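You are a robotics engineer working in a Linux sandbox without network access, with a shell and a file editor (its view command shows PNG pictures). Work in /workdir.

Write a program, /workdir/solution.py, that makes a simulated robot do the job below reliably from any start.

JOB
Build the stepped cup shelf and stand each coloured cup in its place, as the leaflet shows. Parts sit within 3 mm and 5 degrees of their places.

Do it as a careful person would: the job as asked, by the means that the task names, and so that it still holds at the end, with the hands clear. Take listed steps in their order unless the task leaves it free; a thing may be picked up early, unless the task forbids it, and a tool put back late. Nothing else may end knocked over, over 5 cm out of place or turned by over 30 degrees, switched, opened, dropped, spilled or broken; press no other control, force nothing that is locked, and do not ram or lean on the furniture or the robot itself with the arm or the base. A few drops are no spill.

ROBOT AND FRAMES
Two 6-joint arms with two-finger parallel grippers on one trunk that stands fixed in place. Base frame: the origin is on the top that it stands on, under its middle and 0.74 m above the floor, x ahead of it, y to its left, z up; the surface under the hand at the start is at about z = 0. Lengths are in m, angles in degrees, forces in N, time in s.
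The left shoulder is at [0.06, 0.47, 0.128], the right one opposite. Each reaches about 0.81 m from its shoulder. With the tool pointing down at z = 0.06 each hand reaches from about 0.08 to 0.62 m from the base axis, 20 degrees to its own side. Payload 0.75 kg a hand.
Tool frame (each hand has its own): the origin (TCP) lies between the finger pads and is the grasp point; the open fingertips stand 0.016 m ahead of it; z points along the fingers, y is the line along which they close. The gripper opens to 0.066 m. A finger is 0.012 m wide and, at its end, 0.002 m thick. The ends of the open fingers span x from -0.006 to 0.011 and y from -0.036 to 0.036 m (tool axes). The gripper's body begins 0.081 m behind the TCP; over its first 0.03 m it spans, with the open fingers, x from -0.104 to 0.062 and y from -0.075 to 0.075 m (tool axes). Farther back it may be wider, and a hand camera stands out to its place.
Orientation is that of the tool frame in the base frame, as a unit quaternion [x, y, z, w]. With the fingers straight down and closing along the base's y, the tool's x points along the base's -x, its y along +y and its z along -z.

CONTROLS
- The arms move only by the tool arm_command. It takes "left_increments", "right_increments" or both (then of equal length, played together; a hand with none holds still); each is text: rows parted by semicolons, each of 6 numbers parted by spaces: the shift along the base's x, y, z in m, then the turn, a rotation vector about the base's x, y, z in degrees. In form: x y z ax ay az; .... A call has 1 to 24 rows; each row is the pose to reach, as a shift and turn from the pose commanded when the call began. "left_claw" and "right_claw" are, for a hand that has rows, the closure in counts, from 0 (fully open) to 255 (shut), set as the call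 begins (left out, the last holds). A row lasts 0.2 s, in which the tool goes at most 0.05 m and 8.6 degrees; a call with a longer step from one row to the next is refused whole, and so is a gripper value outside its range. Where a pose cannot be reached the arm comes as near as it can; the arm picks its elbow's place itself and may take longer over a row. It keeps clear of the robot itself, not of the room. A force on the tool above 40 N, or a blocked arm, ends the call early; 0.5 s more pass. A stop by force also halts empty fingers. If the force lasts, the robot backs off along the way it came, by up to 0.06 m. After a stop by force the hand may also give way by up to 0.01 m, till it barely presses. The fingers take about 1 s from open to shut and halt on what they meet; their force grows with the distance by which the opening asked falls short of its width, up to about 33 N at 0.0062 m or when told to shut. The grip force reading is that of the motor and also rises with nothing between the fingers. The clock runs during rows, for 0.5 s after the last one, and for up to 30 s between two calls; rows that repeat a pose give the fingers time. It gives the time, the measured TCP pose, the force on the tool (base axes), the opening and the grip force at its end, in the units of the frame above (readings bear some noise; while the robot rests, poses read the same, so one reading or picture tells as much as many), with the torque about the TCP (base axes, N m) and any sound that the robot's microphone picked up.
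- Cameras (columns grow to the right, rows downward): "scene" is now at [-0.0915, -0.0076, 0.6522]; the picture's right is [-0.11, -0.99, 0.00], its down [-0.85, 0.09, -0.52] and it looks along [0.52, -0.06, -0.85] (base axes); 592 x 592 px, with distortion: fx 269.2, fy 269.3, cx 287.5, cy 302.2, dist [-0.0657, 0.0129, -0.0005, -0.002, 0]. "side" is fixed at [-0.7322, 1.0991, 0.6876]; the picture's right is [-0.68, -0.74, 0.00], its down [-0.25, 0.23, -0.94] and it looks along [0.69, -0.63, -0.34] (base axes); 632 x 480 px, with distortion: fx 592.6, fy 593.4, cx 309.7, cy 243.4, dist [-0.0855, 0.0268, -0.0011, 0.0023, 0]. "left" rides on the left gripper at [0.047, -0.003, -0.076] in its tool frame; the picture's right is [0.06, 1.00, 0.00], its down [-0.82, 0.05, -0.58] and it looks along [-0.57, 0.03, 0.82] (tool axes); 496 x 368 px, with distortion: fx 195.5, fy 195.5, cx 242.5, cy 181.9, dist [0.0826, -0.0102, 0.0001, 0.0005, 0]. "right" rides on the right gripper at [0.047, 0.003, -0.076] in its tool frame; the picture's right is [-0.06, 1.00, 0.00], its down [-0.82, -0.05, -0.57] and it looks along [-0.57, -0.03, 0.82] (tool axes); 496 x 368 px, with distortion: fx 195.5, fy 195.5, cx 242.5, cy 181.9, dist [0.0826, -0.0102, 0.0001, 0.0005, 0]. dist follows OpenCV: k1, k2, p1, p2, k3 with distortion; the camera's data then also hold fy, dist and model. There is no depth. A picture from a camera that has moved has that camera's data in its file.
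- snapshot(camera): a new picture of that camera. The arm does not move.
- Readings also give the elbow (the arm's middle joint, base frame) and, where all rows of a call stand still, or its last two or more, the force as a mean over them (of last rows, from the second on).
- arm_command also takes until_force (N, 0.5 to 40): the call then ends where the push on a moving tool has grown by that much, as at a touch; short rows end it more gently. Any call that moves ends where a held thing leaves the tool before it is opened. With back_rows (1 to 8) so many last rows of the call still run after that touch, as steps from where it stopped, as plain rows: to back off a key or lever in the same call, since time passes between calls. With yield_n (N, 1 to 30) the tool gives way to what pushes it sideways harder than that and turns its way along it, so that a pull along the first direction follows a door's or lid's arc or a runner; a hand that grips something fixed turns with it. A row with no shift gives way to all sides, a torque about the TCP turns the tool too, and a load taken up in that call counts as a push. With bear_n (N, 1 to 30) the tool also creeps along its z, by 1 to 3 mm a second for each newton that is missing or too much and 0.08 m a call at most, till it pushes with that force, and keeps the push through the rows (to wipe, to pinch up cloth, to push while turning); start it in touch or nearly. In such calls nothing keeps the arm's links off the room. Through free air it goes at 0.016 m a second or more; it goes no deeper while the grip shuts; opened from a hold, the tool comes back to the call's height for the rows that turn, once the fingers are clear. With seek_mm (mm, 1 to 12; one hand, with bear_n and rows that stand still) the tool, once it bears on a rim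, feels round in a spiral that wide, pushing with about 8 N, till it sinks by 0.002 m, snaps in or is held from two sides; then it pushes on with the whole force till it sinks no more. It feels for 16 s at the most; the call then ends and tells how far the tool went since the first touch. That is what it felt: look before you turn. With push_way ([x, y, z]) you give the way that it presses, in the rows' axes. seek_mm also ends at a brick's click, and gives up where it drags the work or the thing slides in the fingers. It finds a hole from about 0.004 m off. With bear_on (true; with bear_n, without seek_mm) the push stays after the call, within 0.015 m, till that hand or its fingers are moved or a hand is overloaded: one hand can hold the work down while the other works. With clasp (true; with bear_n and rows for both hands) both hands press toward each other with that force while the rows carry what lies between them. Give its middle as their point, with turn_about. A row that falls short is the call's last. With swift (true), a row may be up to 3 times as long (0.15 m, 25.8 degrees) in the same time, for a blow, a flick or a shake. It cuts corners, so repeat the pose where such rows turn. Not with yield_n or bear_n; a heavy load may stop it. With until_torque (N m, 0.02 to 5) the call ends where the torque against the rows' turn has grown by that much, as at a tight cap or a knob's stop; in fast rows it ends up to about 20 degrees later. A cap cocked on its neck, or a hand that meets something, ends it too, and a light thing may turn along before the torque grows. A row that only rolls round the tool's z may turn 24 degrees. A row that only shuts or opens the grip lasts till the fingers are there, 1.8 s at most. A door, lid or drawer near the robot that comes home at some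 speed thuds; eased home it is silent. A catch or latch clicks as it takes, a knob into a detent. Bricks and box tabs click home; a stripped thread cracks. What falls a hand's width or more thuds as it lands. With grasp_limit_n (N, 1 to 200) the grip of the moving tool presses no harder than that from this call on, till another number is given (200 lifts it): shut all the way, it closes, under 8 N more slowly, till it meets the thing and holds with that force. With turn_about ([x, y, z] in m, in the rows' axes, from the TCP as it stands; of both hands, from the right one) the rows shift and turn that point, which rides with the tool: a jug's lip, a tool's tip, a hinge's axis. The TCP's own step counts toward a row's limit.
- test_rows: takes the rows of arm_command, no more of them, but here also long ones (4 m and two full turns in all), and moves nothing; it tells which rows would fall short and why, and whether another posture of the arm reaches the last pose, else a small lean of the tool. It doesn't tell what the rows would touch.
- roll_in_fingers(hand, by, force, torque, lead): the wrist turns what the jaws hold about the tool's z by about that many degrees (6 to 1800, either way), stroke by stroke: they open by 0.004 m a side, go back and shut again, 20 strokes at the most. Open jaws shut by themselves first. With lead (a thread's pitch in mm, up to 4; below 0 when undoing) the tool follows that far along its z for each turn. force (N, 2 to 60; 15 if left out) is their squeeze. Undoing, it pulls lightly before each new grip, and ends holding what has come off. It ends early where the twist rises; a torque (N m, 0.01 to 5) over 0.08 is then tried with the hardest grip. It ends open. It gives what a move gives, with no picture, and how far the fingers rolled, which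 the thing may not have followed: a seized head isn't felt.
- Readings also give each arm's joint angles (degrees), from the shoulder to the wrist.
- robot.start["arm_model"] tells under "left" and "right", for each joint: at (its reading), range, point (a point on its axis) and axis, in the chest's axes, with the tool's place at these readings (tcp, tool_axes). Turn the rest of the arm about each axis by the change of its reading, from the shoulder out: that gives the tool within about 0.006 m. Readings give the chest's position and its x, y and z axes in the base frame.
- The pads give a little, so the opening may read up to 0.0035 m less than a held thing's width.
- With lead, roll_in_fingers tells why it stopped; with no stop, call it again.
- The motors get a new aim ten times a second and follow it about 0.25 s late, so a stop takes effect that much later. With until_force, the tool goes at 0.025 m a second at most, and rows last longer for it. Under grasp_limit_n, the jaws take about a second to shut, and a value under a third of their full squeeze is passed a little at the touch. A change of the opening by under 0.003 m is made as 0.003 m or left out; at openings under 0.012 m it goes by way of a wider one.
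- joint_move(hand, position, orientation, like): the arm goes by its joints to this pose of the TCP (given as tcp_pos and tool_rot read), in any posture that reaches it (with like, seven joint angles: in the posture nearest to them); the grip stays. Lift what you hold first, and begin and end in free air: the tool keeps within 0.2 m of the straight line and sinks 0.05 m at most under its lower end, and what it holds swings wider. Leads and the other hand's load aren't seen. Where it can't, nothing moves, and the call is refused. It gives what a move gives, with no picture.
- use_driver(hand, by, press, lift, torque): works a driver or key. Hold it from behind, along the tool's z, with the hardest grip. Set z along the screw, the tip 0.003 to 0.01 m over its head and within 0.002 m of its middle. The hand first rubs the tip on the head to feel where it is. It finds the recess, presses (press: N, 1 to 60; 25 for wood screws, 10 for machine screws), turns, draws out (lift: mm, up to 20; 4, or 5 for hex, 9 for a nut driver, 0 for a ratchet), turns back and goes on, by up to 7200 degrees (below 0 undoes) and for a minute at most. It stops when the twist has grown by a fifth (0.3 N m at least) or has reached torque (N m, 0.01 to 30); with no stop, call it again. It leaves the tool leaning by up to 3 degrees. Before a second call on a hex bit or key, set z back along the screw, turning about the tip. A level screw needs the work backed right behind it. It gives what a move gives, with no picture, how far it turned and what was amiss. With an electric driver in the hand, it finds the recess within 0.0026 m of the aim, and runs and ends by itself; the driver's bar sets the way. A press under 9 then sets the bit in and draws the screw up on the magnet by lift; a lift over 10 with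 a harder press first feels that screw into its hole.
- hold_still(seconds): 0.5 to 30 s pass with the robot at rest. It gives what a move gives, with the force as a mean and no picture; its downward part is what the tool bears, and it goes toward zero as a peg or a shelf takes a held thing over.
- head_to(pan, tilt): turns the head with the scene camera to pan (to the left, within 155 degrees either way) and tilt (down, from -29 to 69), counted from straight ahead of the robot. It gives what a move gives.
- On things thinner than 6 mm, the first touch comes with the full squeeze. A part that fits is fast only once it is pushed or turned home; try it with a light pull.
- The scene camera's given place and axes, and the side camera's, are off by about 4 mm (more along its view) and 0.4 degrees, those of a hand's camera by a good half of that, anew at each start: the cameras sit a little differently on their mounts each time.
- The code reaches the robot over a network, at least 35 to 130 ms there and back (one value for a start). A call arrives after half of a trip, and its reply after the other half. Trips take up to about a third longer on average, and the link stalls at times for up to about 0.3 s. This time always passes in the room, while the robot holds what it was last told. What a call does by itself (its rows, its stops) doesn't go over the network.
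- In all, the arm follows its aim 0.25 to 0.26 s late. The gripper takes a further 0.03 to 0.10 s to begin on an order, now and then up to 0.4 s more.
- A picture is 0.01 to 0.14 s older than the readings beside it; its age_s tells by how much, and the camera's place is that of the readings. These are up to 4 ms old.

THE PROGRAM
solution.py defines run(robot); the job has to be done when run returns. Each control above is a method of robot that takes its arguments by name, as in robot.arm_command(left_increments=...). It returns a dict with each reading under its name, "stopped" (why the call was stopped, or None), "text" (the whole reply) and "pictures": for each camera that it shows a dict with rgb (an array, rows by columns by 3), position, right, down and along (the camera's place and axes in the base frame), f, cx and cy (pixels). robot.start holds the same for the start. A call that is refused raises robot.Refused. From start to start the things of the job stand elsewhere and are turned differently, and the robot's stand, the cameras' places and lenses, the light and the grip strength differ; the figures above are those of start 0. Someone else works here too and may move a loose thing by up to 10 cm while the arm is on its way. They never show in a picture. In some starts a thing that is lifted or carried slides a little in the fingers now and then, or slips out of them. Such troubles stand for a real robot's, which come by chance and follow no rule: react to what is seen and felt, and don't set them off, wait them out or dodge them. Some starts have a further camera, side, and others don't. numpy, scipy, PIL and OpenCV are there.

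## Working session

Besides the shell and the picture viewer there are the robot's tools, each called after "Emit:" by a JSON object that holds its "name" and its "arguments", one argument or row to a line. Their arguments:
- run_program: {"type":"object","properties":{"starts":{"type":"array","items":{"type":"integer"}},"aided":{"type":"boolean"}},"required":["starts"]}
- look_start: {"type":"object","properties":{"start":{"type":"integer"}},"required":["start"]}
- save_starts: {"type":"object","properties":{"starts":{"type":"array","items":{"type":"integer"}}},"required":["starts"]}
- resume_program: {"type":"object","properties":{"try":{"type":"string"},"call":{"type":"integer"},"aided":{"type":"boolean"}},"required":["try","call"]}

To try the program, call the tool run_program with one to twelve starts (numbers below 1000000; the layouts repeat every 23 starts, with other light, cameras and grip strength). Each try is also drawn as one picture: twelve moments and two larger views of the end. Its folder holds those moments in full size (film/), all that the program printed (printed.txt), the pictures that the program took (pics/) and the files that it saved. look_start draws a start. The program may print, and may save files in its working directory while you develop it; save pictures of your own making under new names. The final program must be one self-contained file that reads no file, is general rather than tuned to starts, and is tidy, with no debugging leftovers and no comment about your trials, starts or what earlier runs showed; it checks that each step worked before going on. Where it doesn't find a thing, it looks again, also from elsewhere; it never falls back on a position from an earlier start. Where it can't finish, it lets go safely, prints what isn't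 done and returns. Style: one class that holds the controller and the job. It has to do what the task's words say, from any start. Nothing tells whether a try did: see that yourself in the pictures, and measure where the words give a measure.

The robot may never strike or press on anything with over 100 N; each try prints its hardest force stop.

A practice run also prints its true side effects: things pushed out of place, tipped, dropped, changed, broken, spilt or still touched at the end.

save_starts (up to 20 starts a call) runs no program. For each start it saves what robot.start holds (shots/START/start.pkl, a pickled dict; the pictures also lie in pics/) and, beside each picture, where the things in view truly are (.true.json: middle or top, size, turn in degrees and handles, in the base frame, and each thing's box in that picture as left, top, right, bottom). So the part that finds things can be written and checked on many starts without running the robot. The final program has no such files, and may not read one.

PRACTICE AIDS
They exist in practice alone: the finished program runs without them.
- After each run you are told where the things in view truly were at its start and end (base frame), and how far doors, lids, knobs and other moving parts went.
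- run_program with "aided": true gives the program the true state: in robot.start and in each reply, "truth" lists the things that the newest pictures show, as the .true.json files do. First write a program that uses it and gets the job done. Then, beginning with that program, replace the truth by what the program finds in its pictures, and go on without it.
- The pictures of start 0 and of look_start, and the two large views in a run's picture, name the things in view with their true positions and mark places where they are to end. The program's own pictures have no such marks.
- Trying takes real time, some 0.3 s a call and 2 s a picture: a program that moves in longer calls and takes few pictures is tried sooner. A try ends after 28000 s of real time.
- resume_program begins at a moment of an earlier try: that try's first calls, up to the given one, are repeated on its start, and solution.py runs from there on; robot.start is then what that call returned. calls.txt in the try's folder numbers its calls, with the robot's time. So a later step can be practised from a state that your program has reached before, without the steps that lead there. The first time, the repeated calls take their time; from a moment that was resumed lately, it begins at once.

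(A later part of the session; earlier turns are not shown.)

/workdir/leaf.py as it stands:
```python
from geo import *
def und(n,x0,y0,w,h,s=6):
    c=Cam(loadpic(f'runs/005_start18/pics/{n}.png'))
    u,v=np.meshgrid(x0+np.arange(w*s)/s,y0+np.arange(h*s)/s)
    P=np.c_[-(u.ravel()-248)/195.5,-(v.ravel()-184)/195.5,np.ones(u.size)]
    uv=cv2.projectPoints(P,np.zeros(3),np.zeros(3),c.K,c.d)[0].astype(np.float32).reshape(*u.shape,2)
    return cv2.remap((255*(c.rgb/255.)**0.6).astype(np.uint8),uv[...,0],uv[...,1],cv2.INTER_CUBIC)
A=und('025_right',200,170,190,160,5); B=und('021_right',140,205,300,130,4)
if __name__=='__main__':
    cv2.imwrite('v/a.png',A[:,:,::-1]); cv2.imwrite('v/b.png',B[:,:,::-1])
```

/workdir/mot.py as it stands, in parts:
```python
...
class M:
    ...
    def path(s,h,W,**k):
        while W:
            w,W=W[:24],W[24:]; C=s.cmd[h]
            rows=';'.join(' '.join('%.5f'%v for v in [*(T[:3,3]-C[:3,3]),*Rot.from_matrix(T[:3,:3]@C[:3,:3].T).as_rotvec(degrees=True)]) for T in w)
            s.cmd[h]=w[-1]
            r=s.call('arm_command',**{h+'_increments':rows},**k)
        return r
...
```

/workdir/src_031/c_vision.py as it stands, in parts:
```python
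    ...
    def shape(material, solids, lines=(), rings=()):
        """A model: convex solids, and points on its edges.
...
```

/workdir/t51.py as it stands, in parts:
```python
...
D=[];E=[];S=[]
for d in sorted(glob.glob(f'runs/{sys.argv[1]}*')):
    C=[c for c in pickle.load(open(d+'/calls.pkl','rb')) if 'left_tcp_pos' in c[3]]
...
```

Emit:
{"name": "run_program", "arguments": {
  "starts": [135,136,137,138,139,140,141,142,143,144,145,146]
}}

```text
start 135: the program ran to its end; ended at 1257 s after 606 calls; force stops 0; side effects: none; picture: runs/031_start135/film.png
truly, at the start (base frame, m): shelf plinth middle [0.352, -0.029, 0.012], turned -90.0 degrees; shelf upright middle [0.396, 0.325, 0.044], turned -90.0 degrees; shelf upright middle [0.396, 0.275, 0.044], turned -90.0 degrees; shelf upright middle [0.396, 0.225, 0.044], turned -90.0 degrees; glazed cup middle [0.254, 0.026, 0.015], turned 89.0 degrees; glazed cup middle [0.293, 0.413, 0.015], turned 130.0 degrees; long shelf board middle [0.19, -0.179, 0.006], turned 85.0 degrees; shelf upright middle [0.396, 0.175, 0.044], turned -90.0 degrees; shelf upright middle [0.484, 0.325, 0.044], turned -90.0 degrees; shelf upright middle [0.484, 0.275, 0.044], turned -90.0 degrees; glazed cup middle [0.188, 0.02, 0.015], turned 1.0 degrees; glazed cup middle [0.444, 0.066, 0.015], turned -81.0 degrees; medium shelf board middle [0.482, -0.492, 0.006], turned -135.0 degrees; shelf upright middle [0.484, 0.225, 0.044], turned -90.0 degrees; shelf upright middle [0.484, 0.175, 0.044], turned -90.0 degrees; glazed cup middle [0.133, 0.308, 0.015], turned -7.0 degrees
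truly, at the end (base frame, m): shelf plinth middle [0.201, 0.031, 0.012], turned -90.0 degrees; shelf upright middle [0.2, -0.079, 0.12], turned -90.0 degrees; shelf upright middle [0.2, -0.101, 0.052], turned -90.0 degrees; shelf upright middle [0.201, 0.061, 0.052], turned -90.0 degrees; glazed cup middle [0.201, 0.112, 0.039], turned 75.0 degrees; glazed cup middle [0.202, 0.079, 0.243], turned 69.0 degrees; long shelf board middle [0.201, 0.031, 0.086], turned -90.0 degrees; shelf upright middle [0.202, 0.163, 0.052], turned -90.0 degrees; shelf upright middle [0.201, 0.039, 0.188], turned -90.0 degrees; shelf upright middle [0.202, 0.119, 0.188], turned -90.0 degrees; glazed cup middle [0.202, 0.075, 0.107], turned -2.0 degrees; glazed cup middle [0.201, -0.034, 0.107], turned -112.0 degrees; medium shelf board middle [0.202, 0.031, 0.154], turned -90.0 degrees; shelf upright middle [0.201, 0.011, 0.12], turned -90.0 degrees; shelf upright middle [0.202, 0.141, 0.12], turned -90.0 degrees; glazed cup middle [0.201, -0.034, 0.175], turned -126.0 degrees
The shelf is built, with the cups in their places.

start 136: the program ran to its end; ended at 1260 s after 713 calls; force stops 0; side effects: none; picture: runs/031_start136/film.png
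truly, at the start (base frame, m): shelf plinth middle [0.348, 0.069, 0.012], turned -90.0 degrees; shelf upright middle [0.42, 0.445, 0.044], turned -92.0 degrees; shelf upright middle [0.419, 0.395, 0.044], turned -92.0 degrees; shelf upright middle [0.417, 0.345, 0.044], turned -92.0 degrees; glazed cup middle [0.282, 0.386, 0.015], turned 133.0 degrees; glazed cup middle [0.204, 0.31, 0.015], turned -62.0 degrees; long shelf board middle [0.408, -0.254, 0.018], turned -4.0 degrees; shelf upright middle [0.416, 0.295, 0.044], turned -92.0 degrees; shelf upright middle [0.508, 0.442, 0.044], turned -92.0 degrees; shelf upright middle [0.506, 0.392, 0.044], turned -92.0 degrees; glazed cup middle [0.211, 0.553, 0.015], turned 115.0 degrees; glazed cup middle [0.458, -0.058, 0.015], turned 100.0 degrees; medium shelf board middle [0.52, -0.441, 0.006], turned -11.0 degrees; shelf upright middle [0.505, 0.342, 0.044], turned -92.0 degrees; shelf upright middle [0.504, 0.292, 0.044], turned -92.0 degrees; glazed cup middle [0.273, 0.296, 0.015], turned 92.0 degrees
truly, at the end (base frame, m): shelf plinth middle [0.202, 0.029, 0.012], turned -89.0 degrees; shelf upright middle [0.203, -0.082, 0.12], turned -90.0 degrees; shelf upright middle [0.201, 0.138, 0.12], turned -89.0 degrees; shelf upright middle [0.202, 0.059, 0.052], turned -89.0 degrees; glazed cup middle [0.201, 0.11, 0.039], turned 44.0 degrees; glazed cup middle [0.201, 0.076, 0.243], turned -93.0 degrees; long shelf board middle [0.202, 0.029, 0.086], turned -89.0 degrees; shelf upright middle [0.201, 0.161, 0.052], turned -89.0 degrees; shelf upright middle [0.202, 0.036, 0.188], turned -90.0 degrees; shelf upright middle [0.201, 0.116, 0.188], turned -90.0 degrees; glazed cup middle [0.201, 0.074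, 0.107], turned 25.0 degrees; glazed cup middle [0.203, -0.037, 0.107], turned 131.0 degrees; medium shelf board middle [0.202, 0.028, 0.154], turned -90.0 degrees; shelf upright middle [0.202, 0.009, 0.12], turned -90.0 degrees; shelf upright middle [0.203, -0.103, 0.052], turned -89.0 degrees; glazed cup middle [0.203, -0.035, 0.175], turned 139.0 degrees
The shelf is built, with the cups in their places.

start 137: the program ran to its end; ended at 1428 s after 691 calls; force stops 0; side effects: none; picture: runs/031_start137/film.png
truly, at the start (base frame, m): shelf plinth middle [0.351, -0.121, 0.012], turned -91.0 degrees; shelf upright middle [0.396, 0.225, 0.044], turned -90.0 degrees; shelf upright middle [0.396, 0.175, 0.044], turned -90.0 degrees; shelf upright middle [0.396, 0.125, 0.044], turned -90.0 degrees; glazed cup middle [0.197, 0.326, 0.015], turned 48.0 degrees; glazed cup middle [0.41, 0.335, 0.015], turned -46.0 degrees; long shelf board middle [0.223, -0.24, 0.006], turned 97.0 degrees; shelf upright middle [0.396, 0.075, 0.044], turned -90.0 degrees; shelf upright middle [0.484, 0.225, 0.044], turned -90.0 degrees; shelf upright middle [0.484, 0.175, 0.044], turned -90.0 degrees; glazed cup middle [0.168, -0.045, 0.015], turned 25.0 degrees; glazed cup middle [0.224, 0.073, 0.015], turned 17.0 degrees; medium shelf board middle [0.459, -0.586, 0.006], turned 89.0 degrees; shelf upright middle [0.484, 0.125, 0.044], turned -90.0 degrees; shelf upright middle [0.484, 0.075, 0.044], turned -90.0 degrees; glazed cup middle [0.274, 0.17, 0.015], turned -101.0 degrees
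truly, at the end (base frame, m): shelf plinth middle [0.197, 0.029, 0.012], turned -89.0 degrees; shelf upright middle [0.195, 0.138, 0.12], turned -89.0 degrees; shelf upright middle [0.2, -0.103, 0.052], turned 91.0 degrees; shelf upright middle [0.197, 0.059, 0.052], turned 91.0 degrees; glazed cup middle [0.196, 0.11, 0.039], turned 17.0 degrees; glazed cup middle [0.197, 0.077, 0.243], turned -90.0 degrees; long shelf board middle [0.197, 0.028, 0.086], turned -89.0 degrees; shelf upright middle [0.195, 0.161, 0.052], turned 91.0 degrees; shelf upright middle [0.198, 0.037, 0.188], turned -89.0 degrees; shelf upright middle [0.196, 0.117, 0.188], turned -89.0 degrees; glazed cup middle [0.197, 0.073, 0.107], turned 102.0 degrees; glazed cup middle [0.199, -0.036, 0.107], turned -13.0 degrees; medium shelf board middle [0.198, 0.028, 0.154], turned -89.0 degrees; shelf upright middle [0.2, -0.082, 0.12], turned -89.0 degrees; shelf upright middle [0.198, 0.008, 0.12], turned -89.0 degrees; glazed cup middle [0.198, -0.036, 0.175], turned -14.0 degrees
The shelf is built, with the cups in their places.

start 138: the program ran to its end; ended at 1204 s after 573 calls; force stops 0; side effects: none; picture: runs/031_start138/film.png
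truly, at the start (base frame, m): shelf plinth middle [0.257, -0.046, 0.012], turned 2.0 degrees; shelf upright middle [0.423, 0.333, 0.044], turned -93.0 degrees; shelf upright middle [0.42, 0.283, 0.044], turned -93.0 degrees; shelf upright middle [0.417, 0.234, 0.044], turned -93.0 degrees; glazed cup middle [0.085, 0.06, 0.015], turned -143.0 degrees; glazed cup middle [0.319, 0.189, 0.015], turned -2.0 degrees; long shelf board middle [0.399, -0.362, 0.018], turned -4.0 degrees; shelf upright middle [0.414, 0.184, 0.044], turned -93.0 degrees; shelf upright middle [0.511, 0.328, 0.044], turned -93.0 degrees; shelf upright middle [0.508, 0.278, 0.044], turned -93.0 degrees; glazed cup middle [0.333, 0.375, 0.015], turned -89.0 degrees; glazed cup middle [0.291, 0.102, 0.015], turned -134.0 degrees; medium shelf board middle [0.409, -0.549, 0.013], turned 109.0 degrees; shelf upright middle [0.505, 0.228, 0.044], turned -93.0 degrees; shelf upright middle [0.502, 0.178, 0.044], turned -93.0 degrees; glazed cup middle [0.13, 0.292, 0.015], turned -81.0 degrees
truly, at the end (base frame, m): shelf plinth middle [0.192, 0.029, 0.012], turned -89.0 degrees; shelf upright middle [0.195, -0.082, 0.12], turned 91.0 degrees; shelf upright middle [0.195, -0.103, 0.052], turned -89.0 degrees; shelf upright middle [0.192, 0.059, 0.052], turned -89.0 degrees; glazed cup middle [0.19, 0.111, 0.039], turned -112.0 degrees; glazed cup middle [0.192, 0.076, 0.243], turned -31.0 degrees; long shelf board middle [0.192, 0.029, 0.086], turned -89.0 degrees; shelf upright middle [0.189, 0.161, 0.052], turned -89.0 degrees; shelf upright middle [0.193, 0.036, 0.188], turned -89.0 degrees; shelf upright middle [0.191, 0.116, 0.188], turned -89.0 degrees; glazed cup middle [0.192, 0.074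, 0.107], turned -148.0 degrees; glazed cup middle [0.194, -0.036, 0.107], turned -132.0 degrees; medium shelf board middle [0.193, 0.028, 0.154], turned -89.0 degrees; shelf upright middle [0.193, 0.008, 0.12], turned -89.0 degrees; shelf upright middle [0.19, 0.138, 0.12], turned -89.0 degrees; glazed cup middle [0.193, -0.038, 0.175], turned 8.0 degrees
The shelf is built, with the cups in their places.

start 139: the program ran to its end; ended at 1413 s after 740 calls; force stops 0; side effects: none; picture: runs/031_start139/film.png
truly, at the start (base frame, m): shelf plinth middle [0.32, -0.027, 0.012], turned -92.0 degrees; shelf upright middle [0.395, 0.34, 0.044], turned -87.0 degrees; shelf upright middle [0.397, 0.29, 0.044], turned -87.0 degrees; shelf upright middle [0.4, 0.24, 0.044], turned -87.0 degrees; glazed cup middle [0.604, 0.291, 0.015], turned 127.0 degrees; glazed cup middle [0.171, 0.091, 0.015], turned -159.0 degrees; long shelf board middle [0.158, -0.131, 0.006], turned -95.0 degrees; shelf upright middle [0.403, 0.19, 0.044], turned -87.0 degrees; shelf upright middle [0.482, 0.345, 0.044], turned -87.0 degrees; shelf upright middle [0.485, 0.295, 0.044], turned -87.0 degrees; glazed cup middle [0.268, 0.414, 0.015], turned 25.0 degrees; glazed cup middle [0.451, 0.027, 0.015], turned 59.0 degrees; medium shelf board middle [0.219, -0.43, 0.006], turned -93.0 degrees; shelf upright middle [0.488, 0.245, 0.044], turned -87.0 degrees; shelf upright middle [0.491, 0.195, 0.044], turned -87.0 degrees; glazed cup middle [0.22, 0.233, 0.015], turned 131.0 degrees
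truly, at the end (base frame, m): shelf plinth middle [0.224, 0.033, 0.012], turned -82.0 degrees; shelf upright middle [0.239, -0.077, 0.12], turned -82.0 degrees; shelf upright middle [0.242, -0.098, 0.052], turned -82.0 degrees; shelf upright middle [0.221, 0.063, 0.052], turned -82.0 degrees; glazed cup middle [0.214, 0.114, 0.039], turned 73.0 degrees; glazed cup middle [0.231, -0.017, 0.039], turned 163.0 degrees; long shelf board middle [0.225, 0.033, 0.086], turned -82.0 degrees; shelf upright middle [0.207, 0.164, 0.052], turned 98.0 degrees; shelf upright middle [0.224, 0.04, 0.188], turned -82.0 degrees; shelf upright middle [0.213, 0.12, 0.188], turned -82.0 degrees; glazed cup middle [0.218, 0.079, 0.107], turned -12.0 degrees; glazed cup middle [0.233, -0.032, 0.107], turned 142.0 degrees; medium shelf board middle [0.225, 0.032, 0.154], turned -83.0 degrees; shelf upright middle [0.227, 0.013, 0.12], turned -83.0 degrees; shelf upright middle [0.211, 0.142, 0.12], turned -82.0 degrees; glazed cup middle [0.234, -0.032, 0.175], turned -177.0 degrees
The shelf is built, with the cups in their places.

start 140: the program ran to its end; ended at 1227 s after 591 calls; force stops 0; side effects: none; picture: runs/031_start140/film.png
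truly, at the start (base frame, m): shelf plinth middle [0.34, -0.05, 0.012], turned -90.0 degrees; shelf upright middle [0.419, 0.323, 0.044], turned -90.0 degrees; shelf upright middle [0.419, 0.273, 0.044], turned -90.0 degrees; shelf upright middle [0.42, 0.223, 0.044], turned -90.0 degrees; glazed cup middle [0.214, 0.182, 0.015], turned 175.0 degrees; glazed cup middle [-0.006, 0.097, 0.015], turned -128.0 degrees; long shelf board middle [0.381, -0.35, 0.018], turned -5.0 degrees; shelf upright middle [0.42, 0.173, 0.044], turned -90.0 degrees; shelf upright middle [0.507, 0.323, 0.044], turned -90.0 degrees; shelf upright middle [0.507, 0.273, 0.044], turned -90.0 degrees; glazed cup middle [0.162, 0.079, 0.015], turned 103.0 degrees; glazed cup middle [0.288, 0.193, 0.015], turned -131.0 degrees; medium shelf board middle [0.283, -0.567, 0.006], turned 19.0 degrees; shelf upright middle [0.508, 0.223, 0.044], turned -90.0 degrees; shelf upright middle [0.508, 0.173, 0.044], turned -90.0 degrees; glazed cup middle [0.45, 0.032, 0.015], turned 71.0 degrees
truly, at the end (base frame, m): shelf plinth middle [0.204, 0.026, 0.012], turned -91.0 degrees; shelf upright middle [0.201, -0.084, 0.12], turned 89.0 degrees; shelf upright middle [0.2, -0.106, 0.052], turned 89.0 degrees; shelf upright middle [0.204, 0.056, 0.052], turned 89.0 degrees; glazed cup middle [0.206, 0.108, 0.039], turned -166.0 degrees; glazed cup middle [0.202, -0.024, 0.039], turned -84.0 degrees; long shelf board middle [0.203, 0.026, 0.086], turned -91.0 degrees; shelf upright middle [0.207, 0.158, 0.052], turned 89.0 degrees; shelf upright middle [0.203, 0.033, 0.188], turned -91.0 degrees; shelf upright middle [0.205, 0.113, 0.188], turned -91.0 degrees; glazed cup middle [0.204, 0.07,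 0.107], turned 73.0 degrees; glazed cup middle [0.202, -0.038, 0.107], turned -88.0 degrees; medium shelf board middle [0.203, 0.026, 0.154], turned -91.0 degrees; shelf upright middle [0.203, 0.006, 0.12], turned -91.0 degrees; shelf upright middle [0.206, 0.136, 0.12], turned -91.0 degrees; glazed cup middle [0.202, -0.039, 0.175], turned 26.0 degrees
The shelf is built, with the cups in their places.

start 141: the program ran to its end; ended at 1265 s after 871 calls; force stops 0; side effects: none; picture: runs/031_start141/film.png
truly, at the start (base frame, m): shelf plinth middle [0.312, 0.018, 0.012], turned -95.0 degrees; shelf upright middle [0.368, 0.395, 0.044], turned -103.0 degrees; shelf upright middle [0.357, 0.346, 0.044], turned -103.0 degrees; shelf upright middle [0.346, 0.297, 0.044], turned -103.0 degrees; glazed cup middle [0.15, -0.037, 0.015], turned 123.0 degrees; glazed cup middle [0.338, 0.5, 0.015], turned 109.0 degrees; long shelf board middle [0.348, -0.312, 0.018], turned 4.0 degrees; shelf upright middle [0.335, 0.249, 0.044], turned -103.0 degrees; shelf upright middle [0.454, 0.375, 0.044], turned -103.0 degrees; shelf upright middle [0.443, 0.327, 0.044], turned -103.0 degrees; glazed cup middle [0.099, 0.15, 0.015], turned 105.0 degrees; glazed cup middle [0.208, 0.415, 0.015], turned -17.0 degrees; medium shelf board middle [0.317, -0.487, 0.014], turned -127.0 degrees; shelf upright middle [0.432, 0.278, 0.044], turned -103.0 degrees; shelf upright middle [0.421, 0.229, 0.044], turned -103.0 degrees; glazed cup middle [0.06, 0.222, 0.015], turned -154.0 degrees
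truly, at the end (base frame, m): shelf plinth middle [0.206, 0.033, 0.012], turned -91.0 degrees; shelf upright middle [0.207, 0.12, 0.188], turned -91.0 degrees; shelf upright middle [0.205, 0.013, 0.12], turned -91.0 degrees; shelf upright middle [0.203, -0.099, 0.052], turned -91.0 degrees; glazed cup middle [0.207, 0.114, 0.039], turned 96.0 degrees; glazed cup middle [0.206, 0.081, 0.243], turned 32.0 degrees; long shelf board middle [0.205, 0.033, 0.086], turned -91.0 degrees; shelf upright middle [0.208, 0.165, 0.052], turned -91.0 degrees; shelf upright middle [0.206, 0.04, 0.188], turned 89.0 degrees; shelf upright middle [0.204, -0.077, 0.12], turned 89.0 degrees; glazed cup middle [0.206, 0.078, 0.107], turned 119.0 degrees; glazed cup middle [0.204, -0.032, 0.107], turned -123.0 degrees; medium shelf board middle [0.206, 0.032, 0.154], turned -91.0 degrees; shelf upright middle [0.207, 0.143, 0.12], turned 89.0 degrees; shelf upright middle [0.206, 0.063, 0.052], turned -91.0 degrees; glazed cup middle [0.204, -0.033, 0.175], turned 130.0 degrees
The shelf is built, with the cups in their places.

start 142: the program ran to its end; ended at 1120 s after 557 calls; force stops 0; side effects: none; picture: runs/031_start142/film.png
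truly, at the start (base frame, m): shelf plinth middle [0.339, -0.028, 0.012], turned -91.0 degrees; shelf upright middle [0.43, 0.325, 0.044], turned -89.0 degrees; shelf upright middle [0.431, 0.275, 0.044], turned -89.0 degrees; shelf upright middle [0.432, 0.225, 0.044], turned -89.0 degrees; glazed cup middle [0.249, 0.184, 0.015], turned 13.0 degrees; glazed cup middle [0.203, 0.101, 0.015], turned 103.0 degrees; long shelf board middle [0.435, -0.564, 0.006], turned 9.0 degrees; shelf upright middle [0.433, 0.175, 0.044], turned -89.0 degrees; shelf upright middle [0.518, 0.326, 0.044], turned -89.0 degrees; shelf upright middle [0.519, 0.276, 0.044], turned -89.0 degrees; glazed cup middle [0.456, -0.104, 0.015], turned -142.0 degrees; glazed cup middle [0.457, 0.054, 0.015], turned 32.0 degrees; medium shelf board middle [0.331, -0.247, 0.018], turned -6.0 degrees; shelf upright middle [0.52, 0.227, 0.044], turned -89.0 degrees; shelf upright middle [0.521, 0.177, 0.044], turned -89.0 degrees; glazed cup middle [0.231, 0.02, 0.015], turned 71.0 degrees
truly, at the end (base frame, m): shelf plinth middle [0.169, 0.029, 0.012], turned -87.0 degrees; shelf upright middle [0.171, 0.009, 0.12], turned 93.0 degrees; shelf upright middle [0.177, -0.103, 0.052], turned 93.0 degrees; shelf upright middle [0.168, 0.059, 0.052], turned 93.0 degrees; glazed cup middle [0.165, 0.111, 0.039], turned 48.0 degrees; glazed cup middle [0.172, -0.022, 0.039], turned 13.0 degrees; long shelf board middle [0.169, 0.029, 0.086], turned -87.0 degrees; shelf upright middle [0.162, 0.161, 0.052], turned 93.0 degrees; shelf upright middle [0.169, 0.037, 0.188], turned -87.0 degrees; shelf upright middle [0.164, 0.117, 0.188], turned -87.0 degrees; glazed cup middle [0.166, 0.072, 0.107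], turned -108.0 degrees; glazed cup middle [0.173, -0.037, 0.107], turned -15.0 degrees; medium shelf board middle [0.17, 0.029, 0.154], turned -87.0 degrees; shelf upright middle [0.176, -0.081, 0.12], turned -87.0 degrees; shelf upright middle [0.163, 0.138, 0.12], turned -87.0 degrees; glazed cup middle [0.173, -0.037, 0.175], turned 30.0 degrees
The shelf is built, with the cups in their places.

start 143: the program ran to its end; ended at 1091 s after 673 calls; force stops 0; side effects: none; picture: runs/031_start143/film.png
truly, at the start (base frame, m): shelf plinth middle [0.244, -0.084, 0.012], turned 39.0 degrees; shelf upright middle [0.405, 0.324, 0.044], turned -83.0 degrees; shelf upright middle [0.411, 0.274, 0.044], turned -83.0 degrees; shelf upright middle [0.417, 0.224, 0.044], turned -83.0 degrees; glazed cup middle [0.212, 0.106, 0.015], turned -17.0 degrees; glazed cup middle [0.066, 0.316, 0.015], turned 154.0 degrees; long shelf board middle [0.32, -0.375, 0.018], turned -3.0 degrees; shelf upright middle [0.422, 0.175, 0.044], turned -83.0 degrees; shelf upright middle [0.493, 0.334, 0.044], turned -83.0 degrees; shelf upright middle [0.498, 0.284, 0.044], turned -83.0 degrees; glazed cup middle [0.305, 0.125, 0.015], turned -36.0 degrees; glazed cup middle [0.183, 0.38, 0.015], turned 29.0 degrees; medium shelf board middle [0.456, -0.475, 0.013], turned 5.0 degrees; shelf upright middle [0.504, 0.234, 0.044], turned -83.0 degrees; shelf upright middle [0.51, 0.185, 0.044], turned -83.0 degrees; glazed cup middle [0.34, 0.46, 0.015], turned 56.0 degrees
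truly, at the end (base frame, m): shelf plinth middle [0.177, 0.048, 0.012], turned 89.0 degrees; shelf upright middle [0.176, -0.063, 0.12], turned -91.0 degrees; shelf upright middle [0.179, 0.18, 0.052], turned 89.0 degrees; shelf upright middle [0.177, 0.018, 0.052], turned 89.0 degrees; glazed cup middle [0.175, -0.033, 0.039], turned -18.0 degrees; glazed cup middle [0.177, 0.0, 0.243], turned 48.0 degrees; long shelf board middle [0.177, 0.047, 0.086], turned 89.0 degrees; shelf upright middle [0.175, -0.084, 0.052], turned 89.0 degrees; shelf upright middle [0.178, 0.04, 0.188], turned -91.0 degrees; shelf upright middle [0.177, -0.04, 0.188], turned -91.0 degrees; glazed cup middle [0.177, 0.003, 0.107], turned -68.0 degrees; glazed cup middle [0.178, 0.112, 0.107], turned -4.0 degrees; medium shelf board middle [0.178, 0.047, 0.154], turned 89.0 degrees; shelf upright middle [0.179, 0.157, 0.12], turned -91.0 degrees; shelf upright middle [0.178, 0.067, 0.12], turned -91.0 degrees; glazed cup middle [0.179, 0.112, 0.175], turned -21.0 degrees
The shelf is built, with the cups in their places.

start 144: the program ran to its end; ended at 1197 s after 553 calls; force stops 0; side effects: none; picture: runs/031_start144/film.png
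truly, at the start (base frame, m): shelf plinth middle [0.226, -0.008, 0.012], turned -13.0 degrees; shelf upright middle [0.346, 0.275, 0.044], turned -88.0 degrees; shelf upright middle [0.349, 0.225, 0.044], turned -88.0 degrees; shelf upright middle [0.351, 0.175, 0.044], turned -88.0 degrees; glazed cup middle [0.361, 0.367, 0.015], turned 111.0 degrees; glazed cup middle [0.145, 0.303, 0.015], turned 177.0 degrees; long shelf board middle [0.287, -0.308, 0.018], turned 1.0 degrees; shelf upright middle [0.353, 0.125, 0.044], turned -88.0 degrees; shelf upright middle [0.434, 0.279, 0.044], turned -88.0 degrees; shelf upright middle [0.436, 0.229, 0.044], turned -88.0 degrees; glazed cup middle [0.238, 0.199, 0.015], turned -158.0 degrees; glazed cup middle [0.651, 0.192, 0.015], turned -166.0 degrees; medium shelf board middle [0.309, -0.475, 0.018], turned 15.0 degrees; shelf upright middle [0.439, 0.179, 0.044], turned -88.0 degrees; shelf upright middle [0.441, 0.129, 0.044], turned -88.0 degrees; glazed cup middle [0.448, 0.367, 0.015], turned 11.0 degrees
truly, at the end (base frame, m): shelf plinth middle [0.185, 0.03, 0.012], turned -87.0 degrees; shelf upright middle [0.186, 0.009, 0.12], turned 93.0 degrees; shelf upright middle [0.191, -0.102, 0.052], turned 93.0 degrees; shelf upright middle [0.183, 0.059, 0.052], turned 93.0 degrees; glazed cup middle [0.181, 0.112, 0.039], turned 54.0 degrees; glazed cup middle [0.183, 0.077, 0.243], turned 165.0 degrees; long shelf board middle [0.185, 0.029, 0.086], turned -87.0 degrees; shelf upright middle [0.178, 0.161, 0.052], turned 93.0 degrees; shelf upright middle [0.185, 0.037, 0.188], turned 93.0 degrees; shelf upright middle [0.181, 0.117, 0.188], turned -87.0 degrees; glazed cup middle [0.183, 0.074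, 0.107], turned 114.0 degrees; glazed cup middle [0.187, -0.035, 0.107], turned -162.0 degrees; medium shelf board middle [0.185, 0.029, 0.154], turned -87.0 degrees; shelf upright middle [0.19, -0.081, 0.12], turned -87.0 degrees; shelf upright middle [0.18, 0.139, 0.12], turned -87.0 degrees; glazed cup middle [0.188, -0.035, 0.175], turned 14.0 degrees
The shelf is built, with the cups in their places.

start 145: the program ran to its end; ended at 1291 s after 620 calls; force stops 0; side effects: none; picture: runs/031_start145/film.png
truly, at the start (base frame, m): shelf plinth middle [0.34, -0.05, 0.012], turned -90.0 degrees; shelf upright middle [0.362, 0.306, 0.044], turned -87.0 degrees; shelf upright middle [0.364, 0.256, 0.044], turned -87.0 degrees; shelf upright middle [0.367, 0.206, 0.044], turned -87.0 degrees; glazed cup middle [0.228, 0.339, 0.015], turned 56.0 degrees; glazed cup middle [0.148, 0.092, 0.015], turned -83.0 degrees; long shelf board middle [0.235, -0.258, 0.006], turned -88.0 degrees; shelf upright middle [0.369, 0.156, 0.044], turned -87.0 degrees; shelf upright middle [0.449, 0.311, 0.044], turned -87.0 degrees; shelf upright middle [0.452, 0.261, 0.044], turned -87.0 degrees; glazed cup middle [0.359, 0.411, 0.015], turned -155.0 degrees; glazed cup middle [0.125, 0.301, 0.015], turned -96.0 degrees; medium shelf board middle [0.438, -0.502, 0.013], turned -170.0 degrees; shelf upright middle [0.454, 0.211, 0.044], turned -87.0 degrees; shelf upright middle [0.457, 0.161, 0.044], turned -87.0 degrees; glazed cup middle [0.225, -0.052, 0.015], turned -17.0 degrees
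truly, at the end (base frame, m): shelf plinth middle [0.203, 0.028, 0.012], turned -88.0 degrees; shelf upright middle [0.207, -0.082, 0.12], turned 92.0 degrees; shelf upright middle [0.208, -0.104, 0.052], turned -88.0 degrees; shelf upright middle [0.202, 0.058, 0.052], turned -88.0 degrees; glazed cup middle [0.2, 0.109, 0.039], turned 26.0 degrees; glazed cup middle [0.201, 0.076, 0.243], turned -23.0 degrees; long shelf board middle [0.203, 0.028, 0.086], turned -88.0 degrees; shelf upright middle [0.199, 0.16, 0.052], turned 92.0 degrees; shelf upright middle [0.203, 0.036, 0.188], turned 92.0 degrees; shelf upright middle [0.2, 0.116, 0.188], turned -88.0 degrees; glazed cup middle [0.203, 0.072, 0.107], turned 160.0 degrees; glazed cup middle [0.206, -0.037, 0.107], turned -95.0 degrees; medium shelf board middle [0.203, 0.028, 0.154], turned -88.0 degrees; shelf upright middle [0.204, 0.008, 0.12], turned -88.0 degrees; shelf upright middle [0.199, 0.138, 0.12], turned -88.0 degrees; glazed cup middle [0.206, -0.037, 0.175], turned 35.0 degrees
The shelf is built, with the cups in their places.

start 146: the program ran to its end; ended at 1423 s after 714 calls; force stops 0; side effects: none; picture: runs/031_start146/film.png
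truly, at the start (base frame, m): shelf plinth middle [0.278, -0.006, 0.012], turned -178.0 degrees; shelf upright middle [0.37, 0.345, 0.044], turned -106.0 degrees; shelf upright middle [0.356, 0.296, 0.044], turned -106.0 degrees; shelf upright middle [0.343, 0.248, 0.044], turned -106.0 degrees; glazed cup middle [0.624, 0.261, 0.015], turned -62.0 degrees; glazed cup middle [0.047, 0.313, 0.015], turned -27.0 degrees; long shelf board middle [0.297, -0.13, 0.006], turned 0.0 degrees; shelf upright middle [0.329, 0.2, 0.044], turned -106.0 degrees; shelf upright middle [0.455, 0.32, 0.044], turned -106.0 degrees; shelf upright middle [0.441, 0.272, 0.044], turned -106.0 degrees; glazed cup middle [0.179, 0.109, 0.015], turned 3.0 degrees; glazed cup middle [0.374, 0.421, 0.015], turned -14.0 degrees; medium shelf board middle [0.325, -0.52, 0.013], turned -50.0 degrees; shelf upright middle [0.427, 0.224, 0.044], turned -106.0 degrees; shelf upright middle [0.413, 0.176, 0.044], turned -106.0 degrees; glazed cup middle [0.29, 0.1, 0.015], turned 85.0 degrees
truly, at the end (base frame, m): shelf plinth middle [0.206, 0.047, 0.012], turned 88.0 degrees; shelf upright middle [0.204, -0.041, 0.188], turned 88.0 degrees; shelf upright middle [0.207, 0.067, 0.12], turned -92.0 degrees; shelf upright middle [0.205, 0.017, 0.052], turned 88.0 degrees; glazed cup middle [0.204, -0.033, 0.039], turned -123.0 degrees; glazed cup middle [0.205, -0.002, 0.243], turned 48.0 degrees; long shelf board middle [0.206, 0.047, 0.086], turned 88.0 degrees; shelf upright middle [0.202, -0.085, 0.052], turned 88.0 degrees; shelf upright middle [0.206, 0.038, 0.188], turned 89.0 degrees; shelf upright middle [0.209, 0.157, 0.12], turned -92.0 degrees; glazed cup middle [0.205, 0.001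, 0.107], turned -27.0 degrees; glazed cup middle [0.208, 0.112, 0.107], turned -32.0 degrees; medium shelf board middle [0.207, 0.047, 0.154], turned 88.0 degrees; shelf upright middle [0.203, -0.063, 0.12], turned -92.0 degrees; shelf upright middle [0.21, 0.179, 0.052], turned -92.0 degrees; glazed cup middle [0.208, 0.111, 0.175], turned -42.0 degrees
The shelf is built, with the cups in their places.
```

```bash
cd /workdir && cat > t65.py <<'EOF'
import glob,sys,cv2,numpy as np
I=[]
for d in sorted(glob.glob(f'runs/{sys.argv[1]}*')):
    f=sorted(glob.glob(d+'/film/*.png'))[-1]; im=cv2.imread(f); h=im.shape[0]
    im=im[int(.40*h):int(.74*h),int(.22*h):int(.62*h)]
    im=cv2.resize((255*(im/255.)**.7).astype(np.uint8),(400,340),interpolation=cv2.INTER_CUBIC); cv2.putText(im,d.split('start')[1],(5,22),0,.7,(255,0,255),2); I.append(im)
I+=[0*I[0]]*(-len(I)%4); cv2.imwrite('v/m.png',np.vstack([np.hstack(I[i:i+4]) for i in range(0,len(I),4)]))
EOF
python3 t65.py 031
```

```text
(no output)
```

View /workdir/v/m.png

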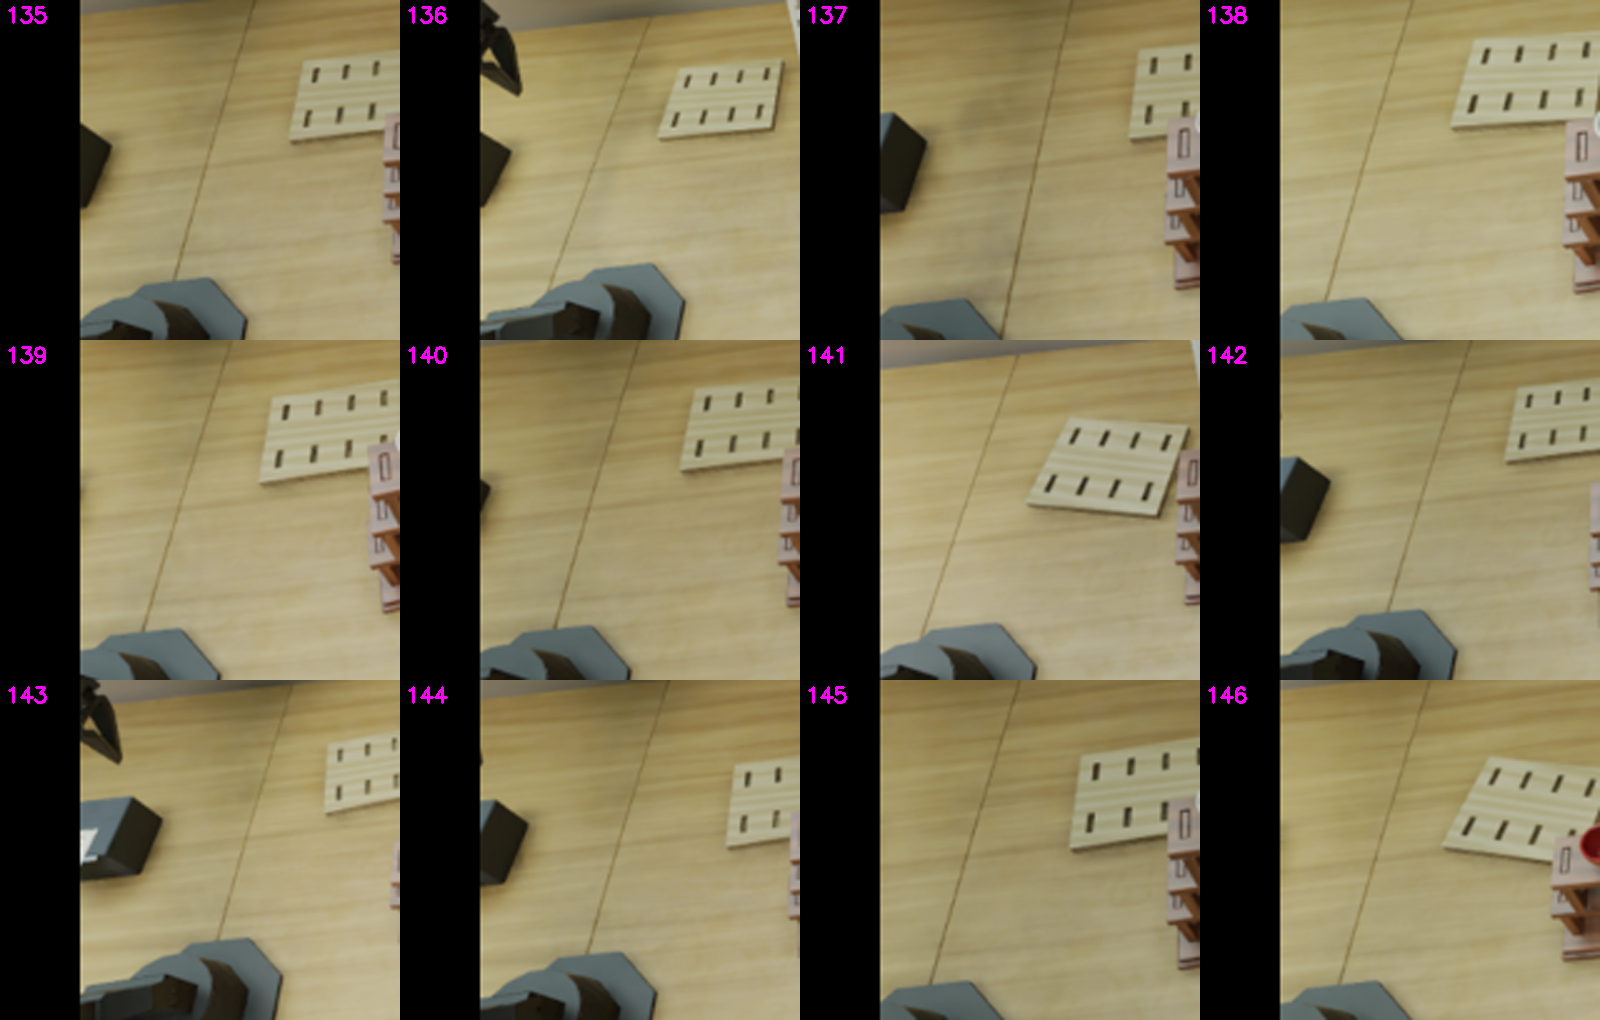

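```bash
cd /workdir && sed -i 's/im=im\[int(.40\*h):int(.74\*h),int(.22\*h):int(.62\*h)\]/o=(im.shape[1]-h)\/\/2; im=im[int(.43*h):int(.72*h),o+int(.24*h):o+int(.58*h)]/' t65.py && python3 t65.py 031
```

```text
(no output)
```

View /workdir/v/m.png

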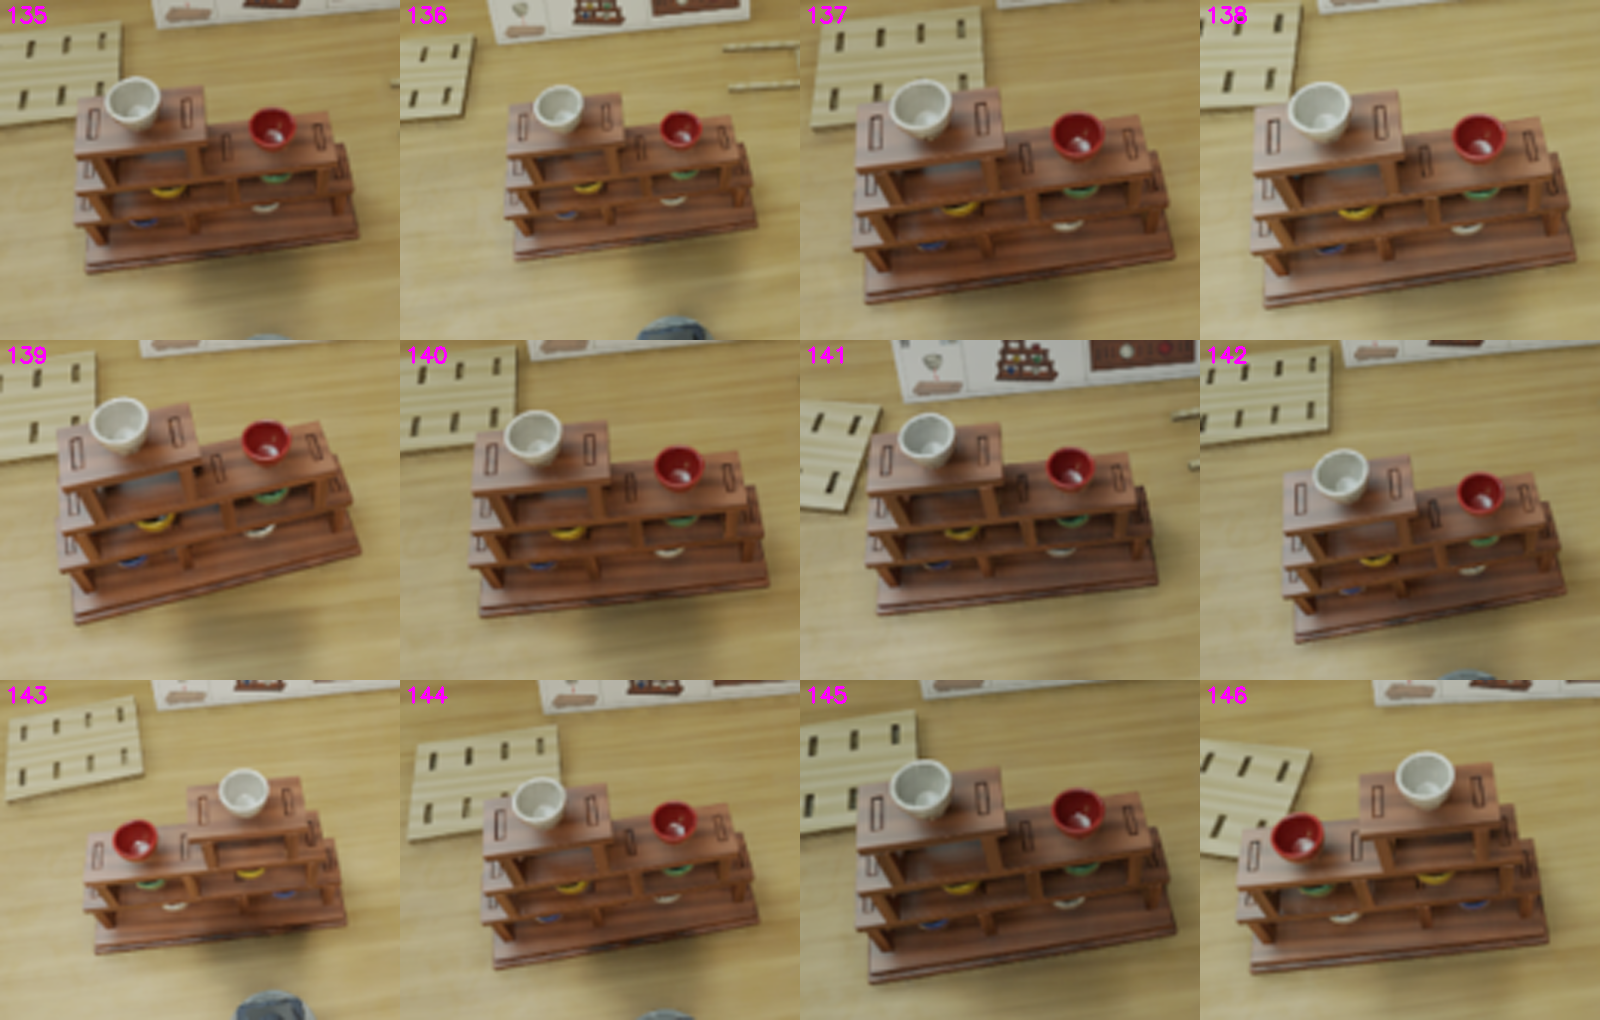

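```bash
cd /workdir && cat leaf2.py | head -50; ls runs/005_start18/pics | grep png | tr '\n' ' '; ls v | grep -v "^[wd][0-9]" | tr '\n' ' ' | head -c 1500
```

```text
from leaf import *
from scipy.optimize import minimize, least_squares
from scipy.ndimage import map_coordinates, gaussian_filter
# top view
src=np.array([(117,101),(1047,20),(59,500),(139,169),(1055,90),(1160,287),(115,387),(276,158),(629,126),(674,332),(271,372)],float)
dst=np.array([(-155,52),(155,52),(-155,-52),(-145,29),(145,29),(145,-29),(-145,-29),(-103,29),(7,29),(7,-29),(-103,-29)],float)
H,_=cv2.findHomography(src,dst); f=lambda p:cv2.perspectiveTransform(np.array(p,float).reshape(-1,1,2),H).reshape(-1,2)
print('res',(f(src)-dst).round(1).tolist())
def ridge(im,s): g=np.log(im.astype(float).mean(2)+10); return gaussian_filter(g,s)-gaussian_filter(g,3*s)
g=ridge(B,2); Hi=np.linalg.inv(H); a=np.linspace(0,2*np.pi,200)
for c in (-48,65):
  for r in (9.5,21):
    def cost(x):
        p=cv2.perspectiveTransform(np.c_[x[0]+x[2]*np.cos(a),x[1]+x[2]*np.sin(a)].reshape(-1,1,2),Hi).reshape(-1,2); return map_coordinates(g,p.T[::-1],order=1).mean()
    print('top view',minimize(cost,[c,0,r],method='Nelder-Mead',options=dict(initial_simplex=np.array([c,0,r])+np.r_[np.zeros((1,3)),np.eye(3)*.5])).x)
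# oblique view
z1,z2,z3=24+68,24+136,24+204
pts=[((-155,-52,0),(29,569)),((155,-52,0),(811,771)),((155,52,0),(902,649)),((150,-47,24),(783,685)),((150,47,24),(862,577)),((-150,-47,24),(54,517)),
((-145,-29,z1),(100,363)),((145,-29,z1),(756,459)),((145,29,z1),(796,400)),((145,-29,z1-12),(758,488)),((-123,-29,z2),(160,244)),((123,-29,z2),(668,286)),((123,29,z2),(707,236)),
((-103,-29,z3),(209,132)),((7,-29,z3),(407,139)),((7,29,z3),(438,99)),((-103,29,z3),(247,94)),((138,-29,24),(765,654)),((126,-29,24),(722,647)),((-24,-29,24),(322,556)),((-36,-29,24),(294,551))]
X=np.array([p[0] for p in pts],float); U=np.array([p[1] for p in pts],float)
def pr(P,X): h=np.c_[X,np.ones(len(X))]@np.r_[P,1].reshape(3,4).T; return h[:,:2]/h[:,2:]
M=[];b=[]
for x,u in zip(X,U): M+=[[*x,1,0,0,0,0,*(-u[0]*x)],[0,0,0,0,*x,1,*(-u[1]*x)]]; b+=list(u)
P=np.linalg.lstsq(np.array(M),np.array(b),rcond=None)[0]; print('res px',np.abs(pr(P,X)-U).mean(),(pr(P,X)-U).round().tolist())
g=ridge(A,2.5); im=A.copy()
for n,x,z in (('blue',-81,24),('white',51,24),('yellow',-45,z1),('green',65,z1),('top',-48,z3)):
    def ring(p): return pr(P,np.c_[p[0]+p[2]*np.cos(a),p[1]+p[2]*np.sin(a),0*a+z+30.5])
    def cost(p): return map_coordinates(g,ring(p).T[::-1],order=1).mean()
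    R=min((minimize(cost,[x+dx,dy,20.5],method='Nelder-Mead',options=dict(initial_simplex=np.array([x+dx,dy,20.5])+np.r_[np.zeros((1,3)),np.eye(3)])) for dx in (-3,0,3) for dy in (-5,0,5)),key=lambda r:r.fun)
    print(n,x,R.x)
000_left.png 000_right.png 000_scene.png 000_side.png 005_right.png 007_right.png 010_right.png 012_right.png 014_right.png 016_right.png 019_right.png 021_right.png 023_right.png 025_right.png 030_right.png 033_right.png 035_right.png 037_right.png 039_right.png 042_right.png 044_right.png 048_right.png 050_right.png 053_right.png 055_right.png 058_right.png 060_right.png 063_right.png 065_scene.png 069_left.png 071_left.png 073_left.png 075_left.png 078_left.png 080_left.png 085_left.png 088_left.png 090_left.png 094_left.png 096_left.png 099_left.png 101_left.png a.jpg a.png a.txt a0.png a0.txt a1.txt a19.png a6.png b.jpg b.png c.png free.pkl l1 l2 m.png m0.png m1.png m2.png m3.png m_017_start0.pkl m_017_start1.pkl m_017_start10.pkl m_017_start11.pkl m_017_start3.pkl m_017_start4.pkl m_017_start6.pkl m_018_start12.pkl m_018_start13.pkl m_018_start14.pkl m_018_start15.pkl m_018_start16.pkl m_018_start18.pkl m_018_start20.pkl m_018_start21.pkl m_018_start22.pkl o1.txt o2.txt p1.txt p2.txt t0.png t1.png t18.png t26.png t3.txt t48.pkl views.pkl 
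```

```bash
cd /workdir && timeout 300 python3 leaf2.py 2>&1 | grep -v "^res" | tail -12; python3 - <<'EOF'
import sys; sys.path.insert(0,'/workdir')
import os; os.chdir('/workdir')
from leaf import *
import cv2, numpy as np
a=cv2.resize(A,None,fx=.7,fy=.7); b=cv2.resize(B,None,fx=.6,fy=.6); h=max(a.shape[0],b.shape[0])
cv2.imwrite('v/m.png',np.hstack([np.pad(x,((0,h-x.shape[0]),(0,0),(0,0))) for x in (a,b)]))
EOF
```

```text
top view [-48.2834  -0.1965   9.4985]
top view [-48.1912  -0.0231  22.7195]
top view [64.9132 -0.1167  9.5524]
top view [64.871  -0.2465 21.7213]
blue -81 [-80.1042  -2.9623  19.9215]
white 51 [51.5855 -2.3822 20.4091]
yellow -45 [-45.2105  -1.3702  20.012 ]
green 65 [65.4762 -1.8815 20.1355]
top -48 [-49.8956   2.0721  20.5014]
```

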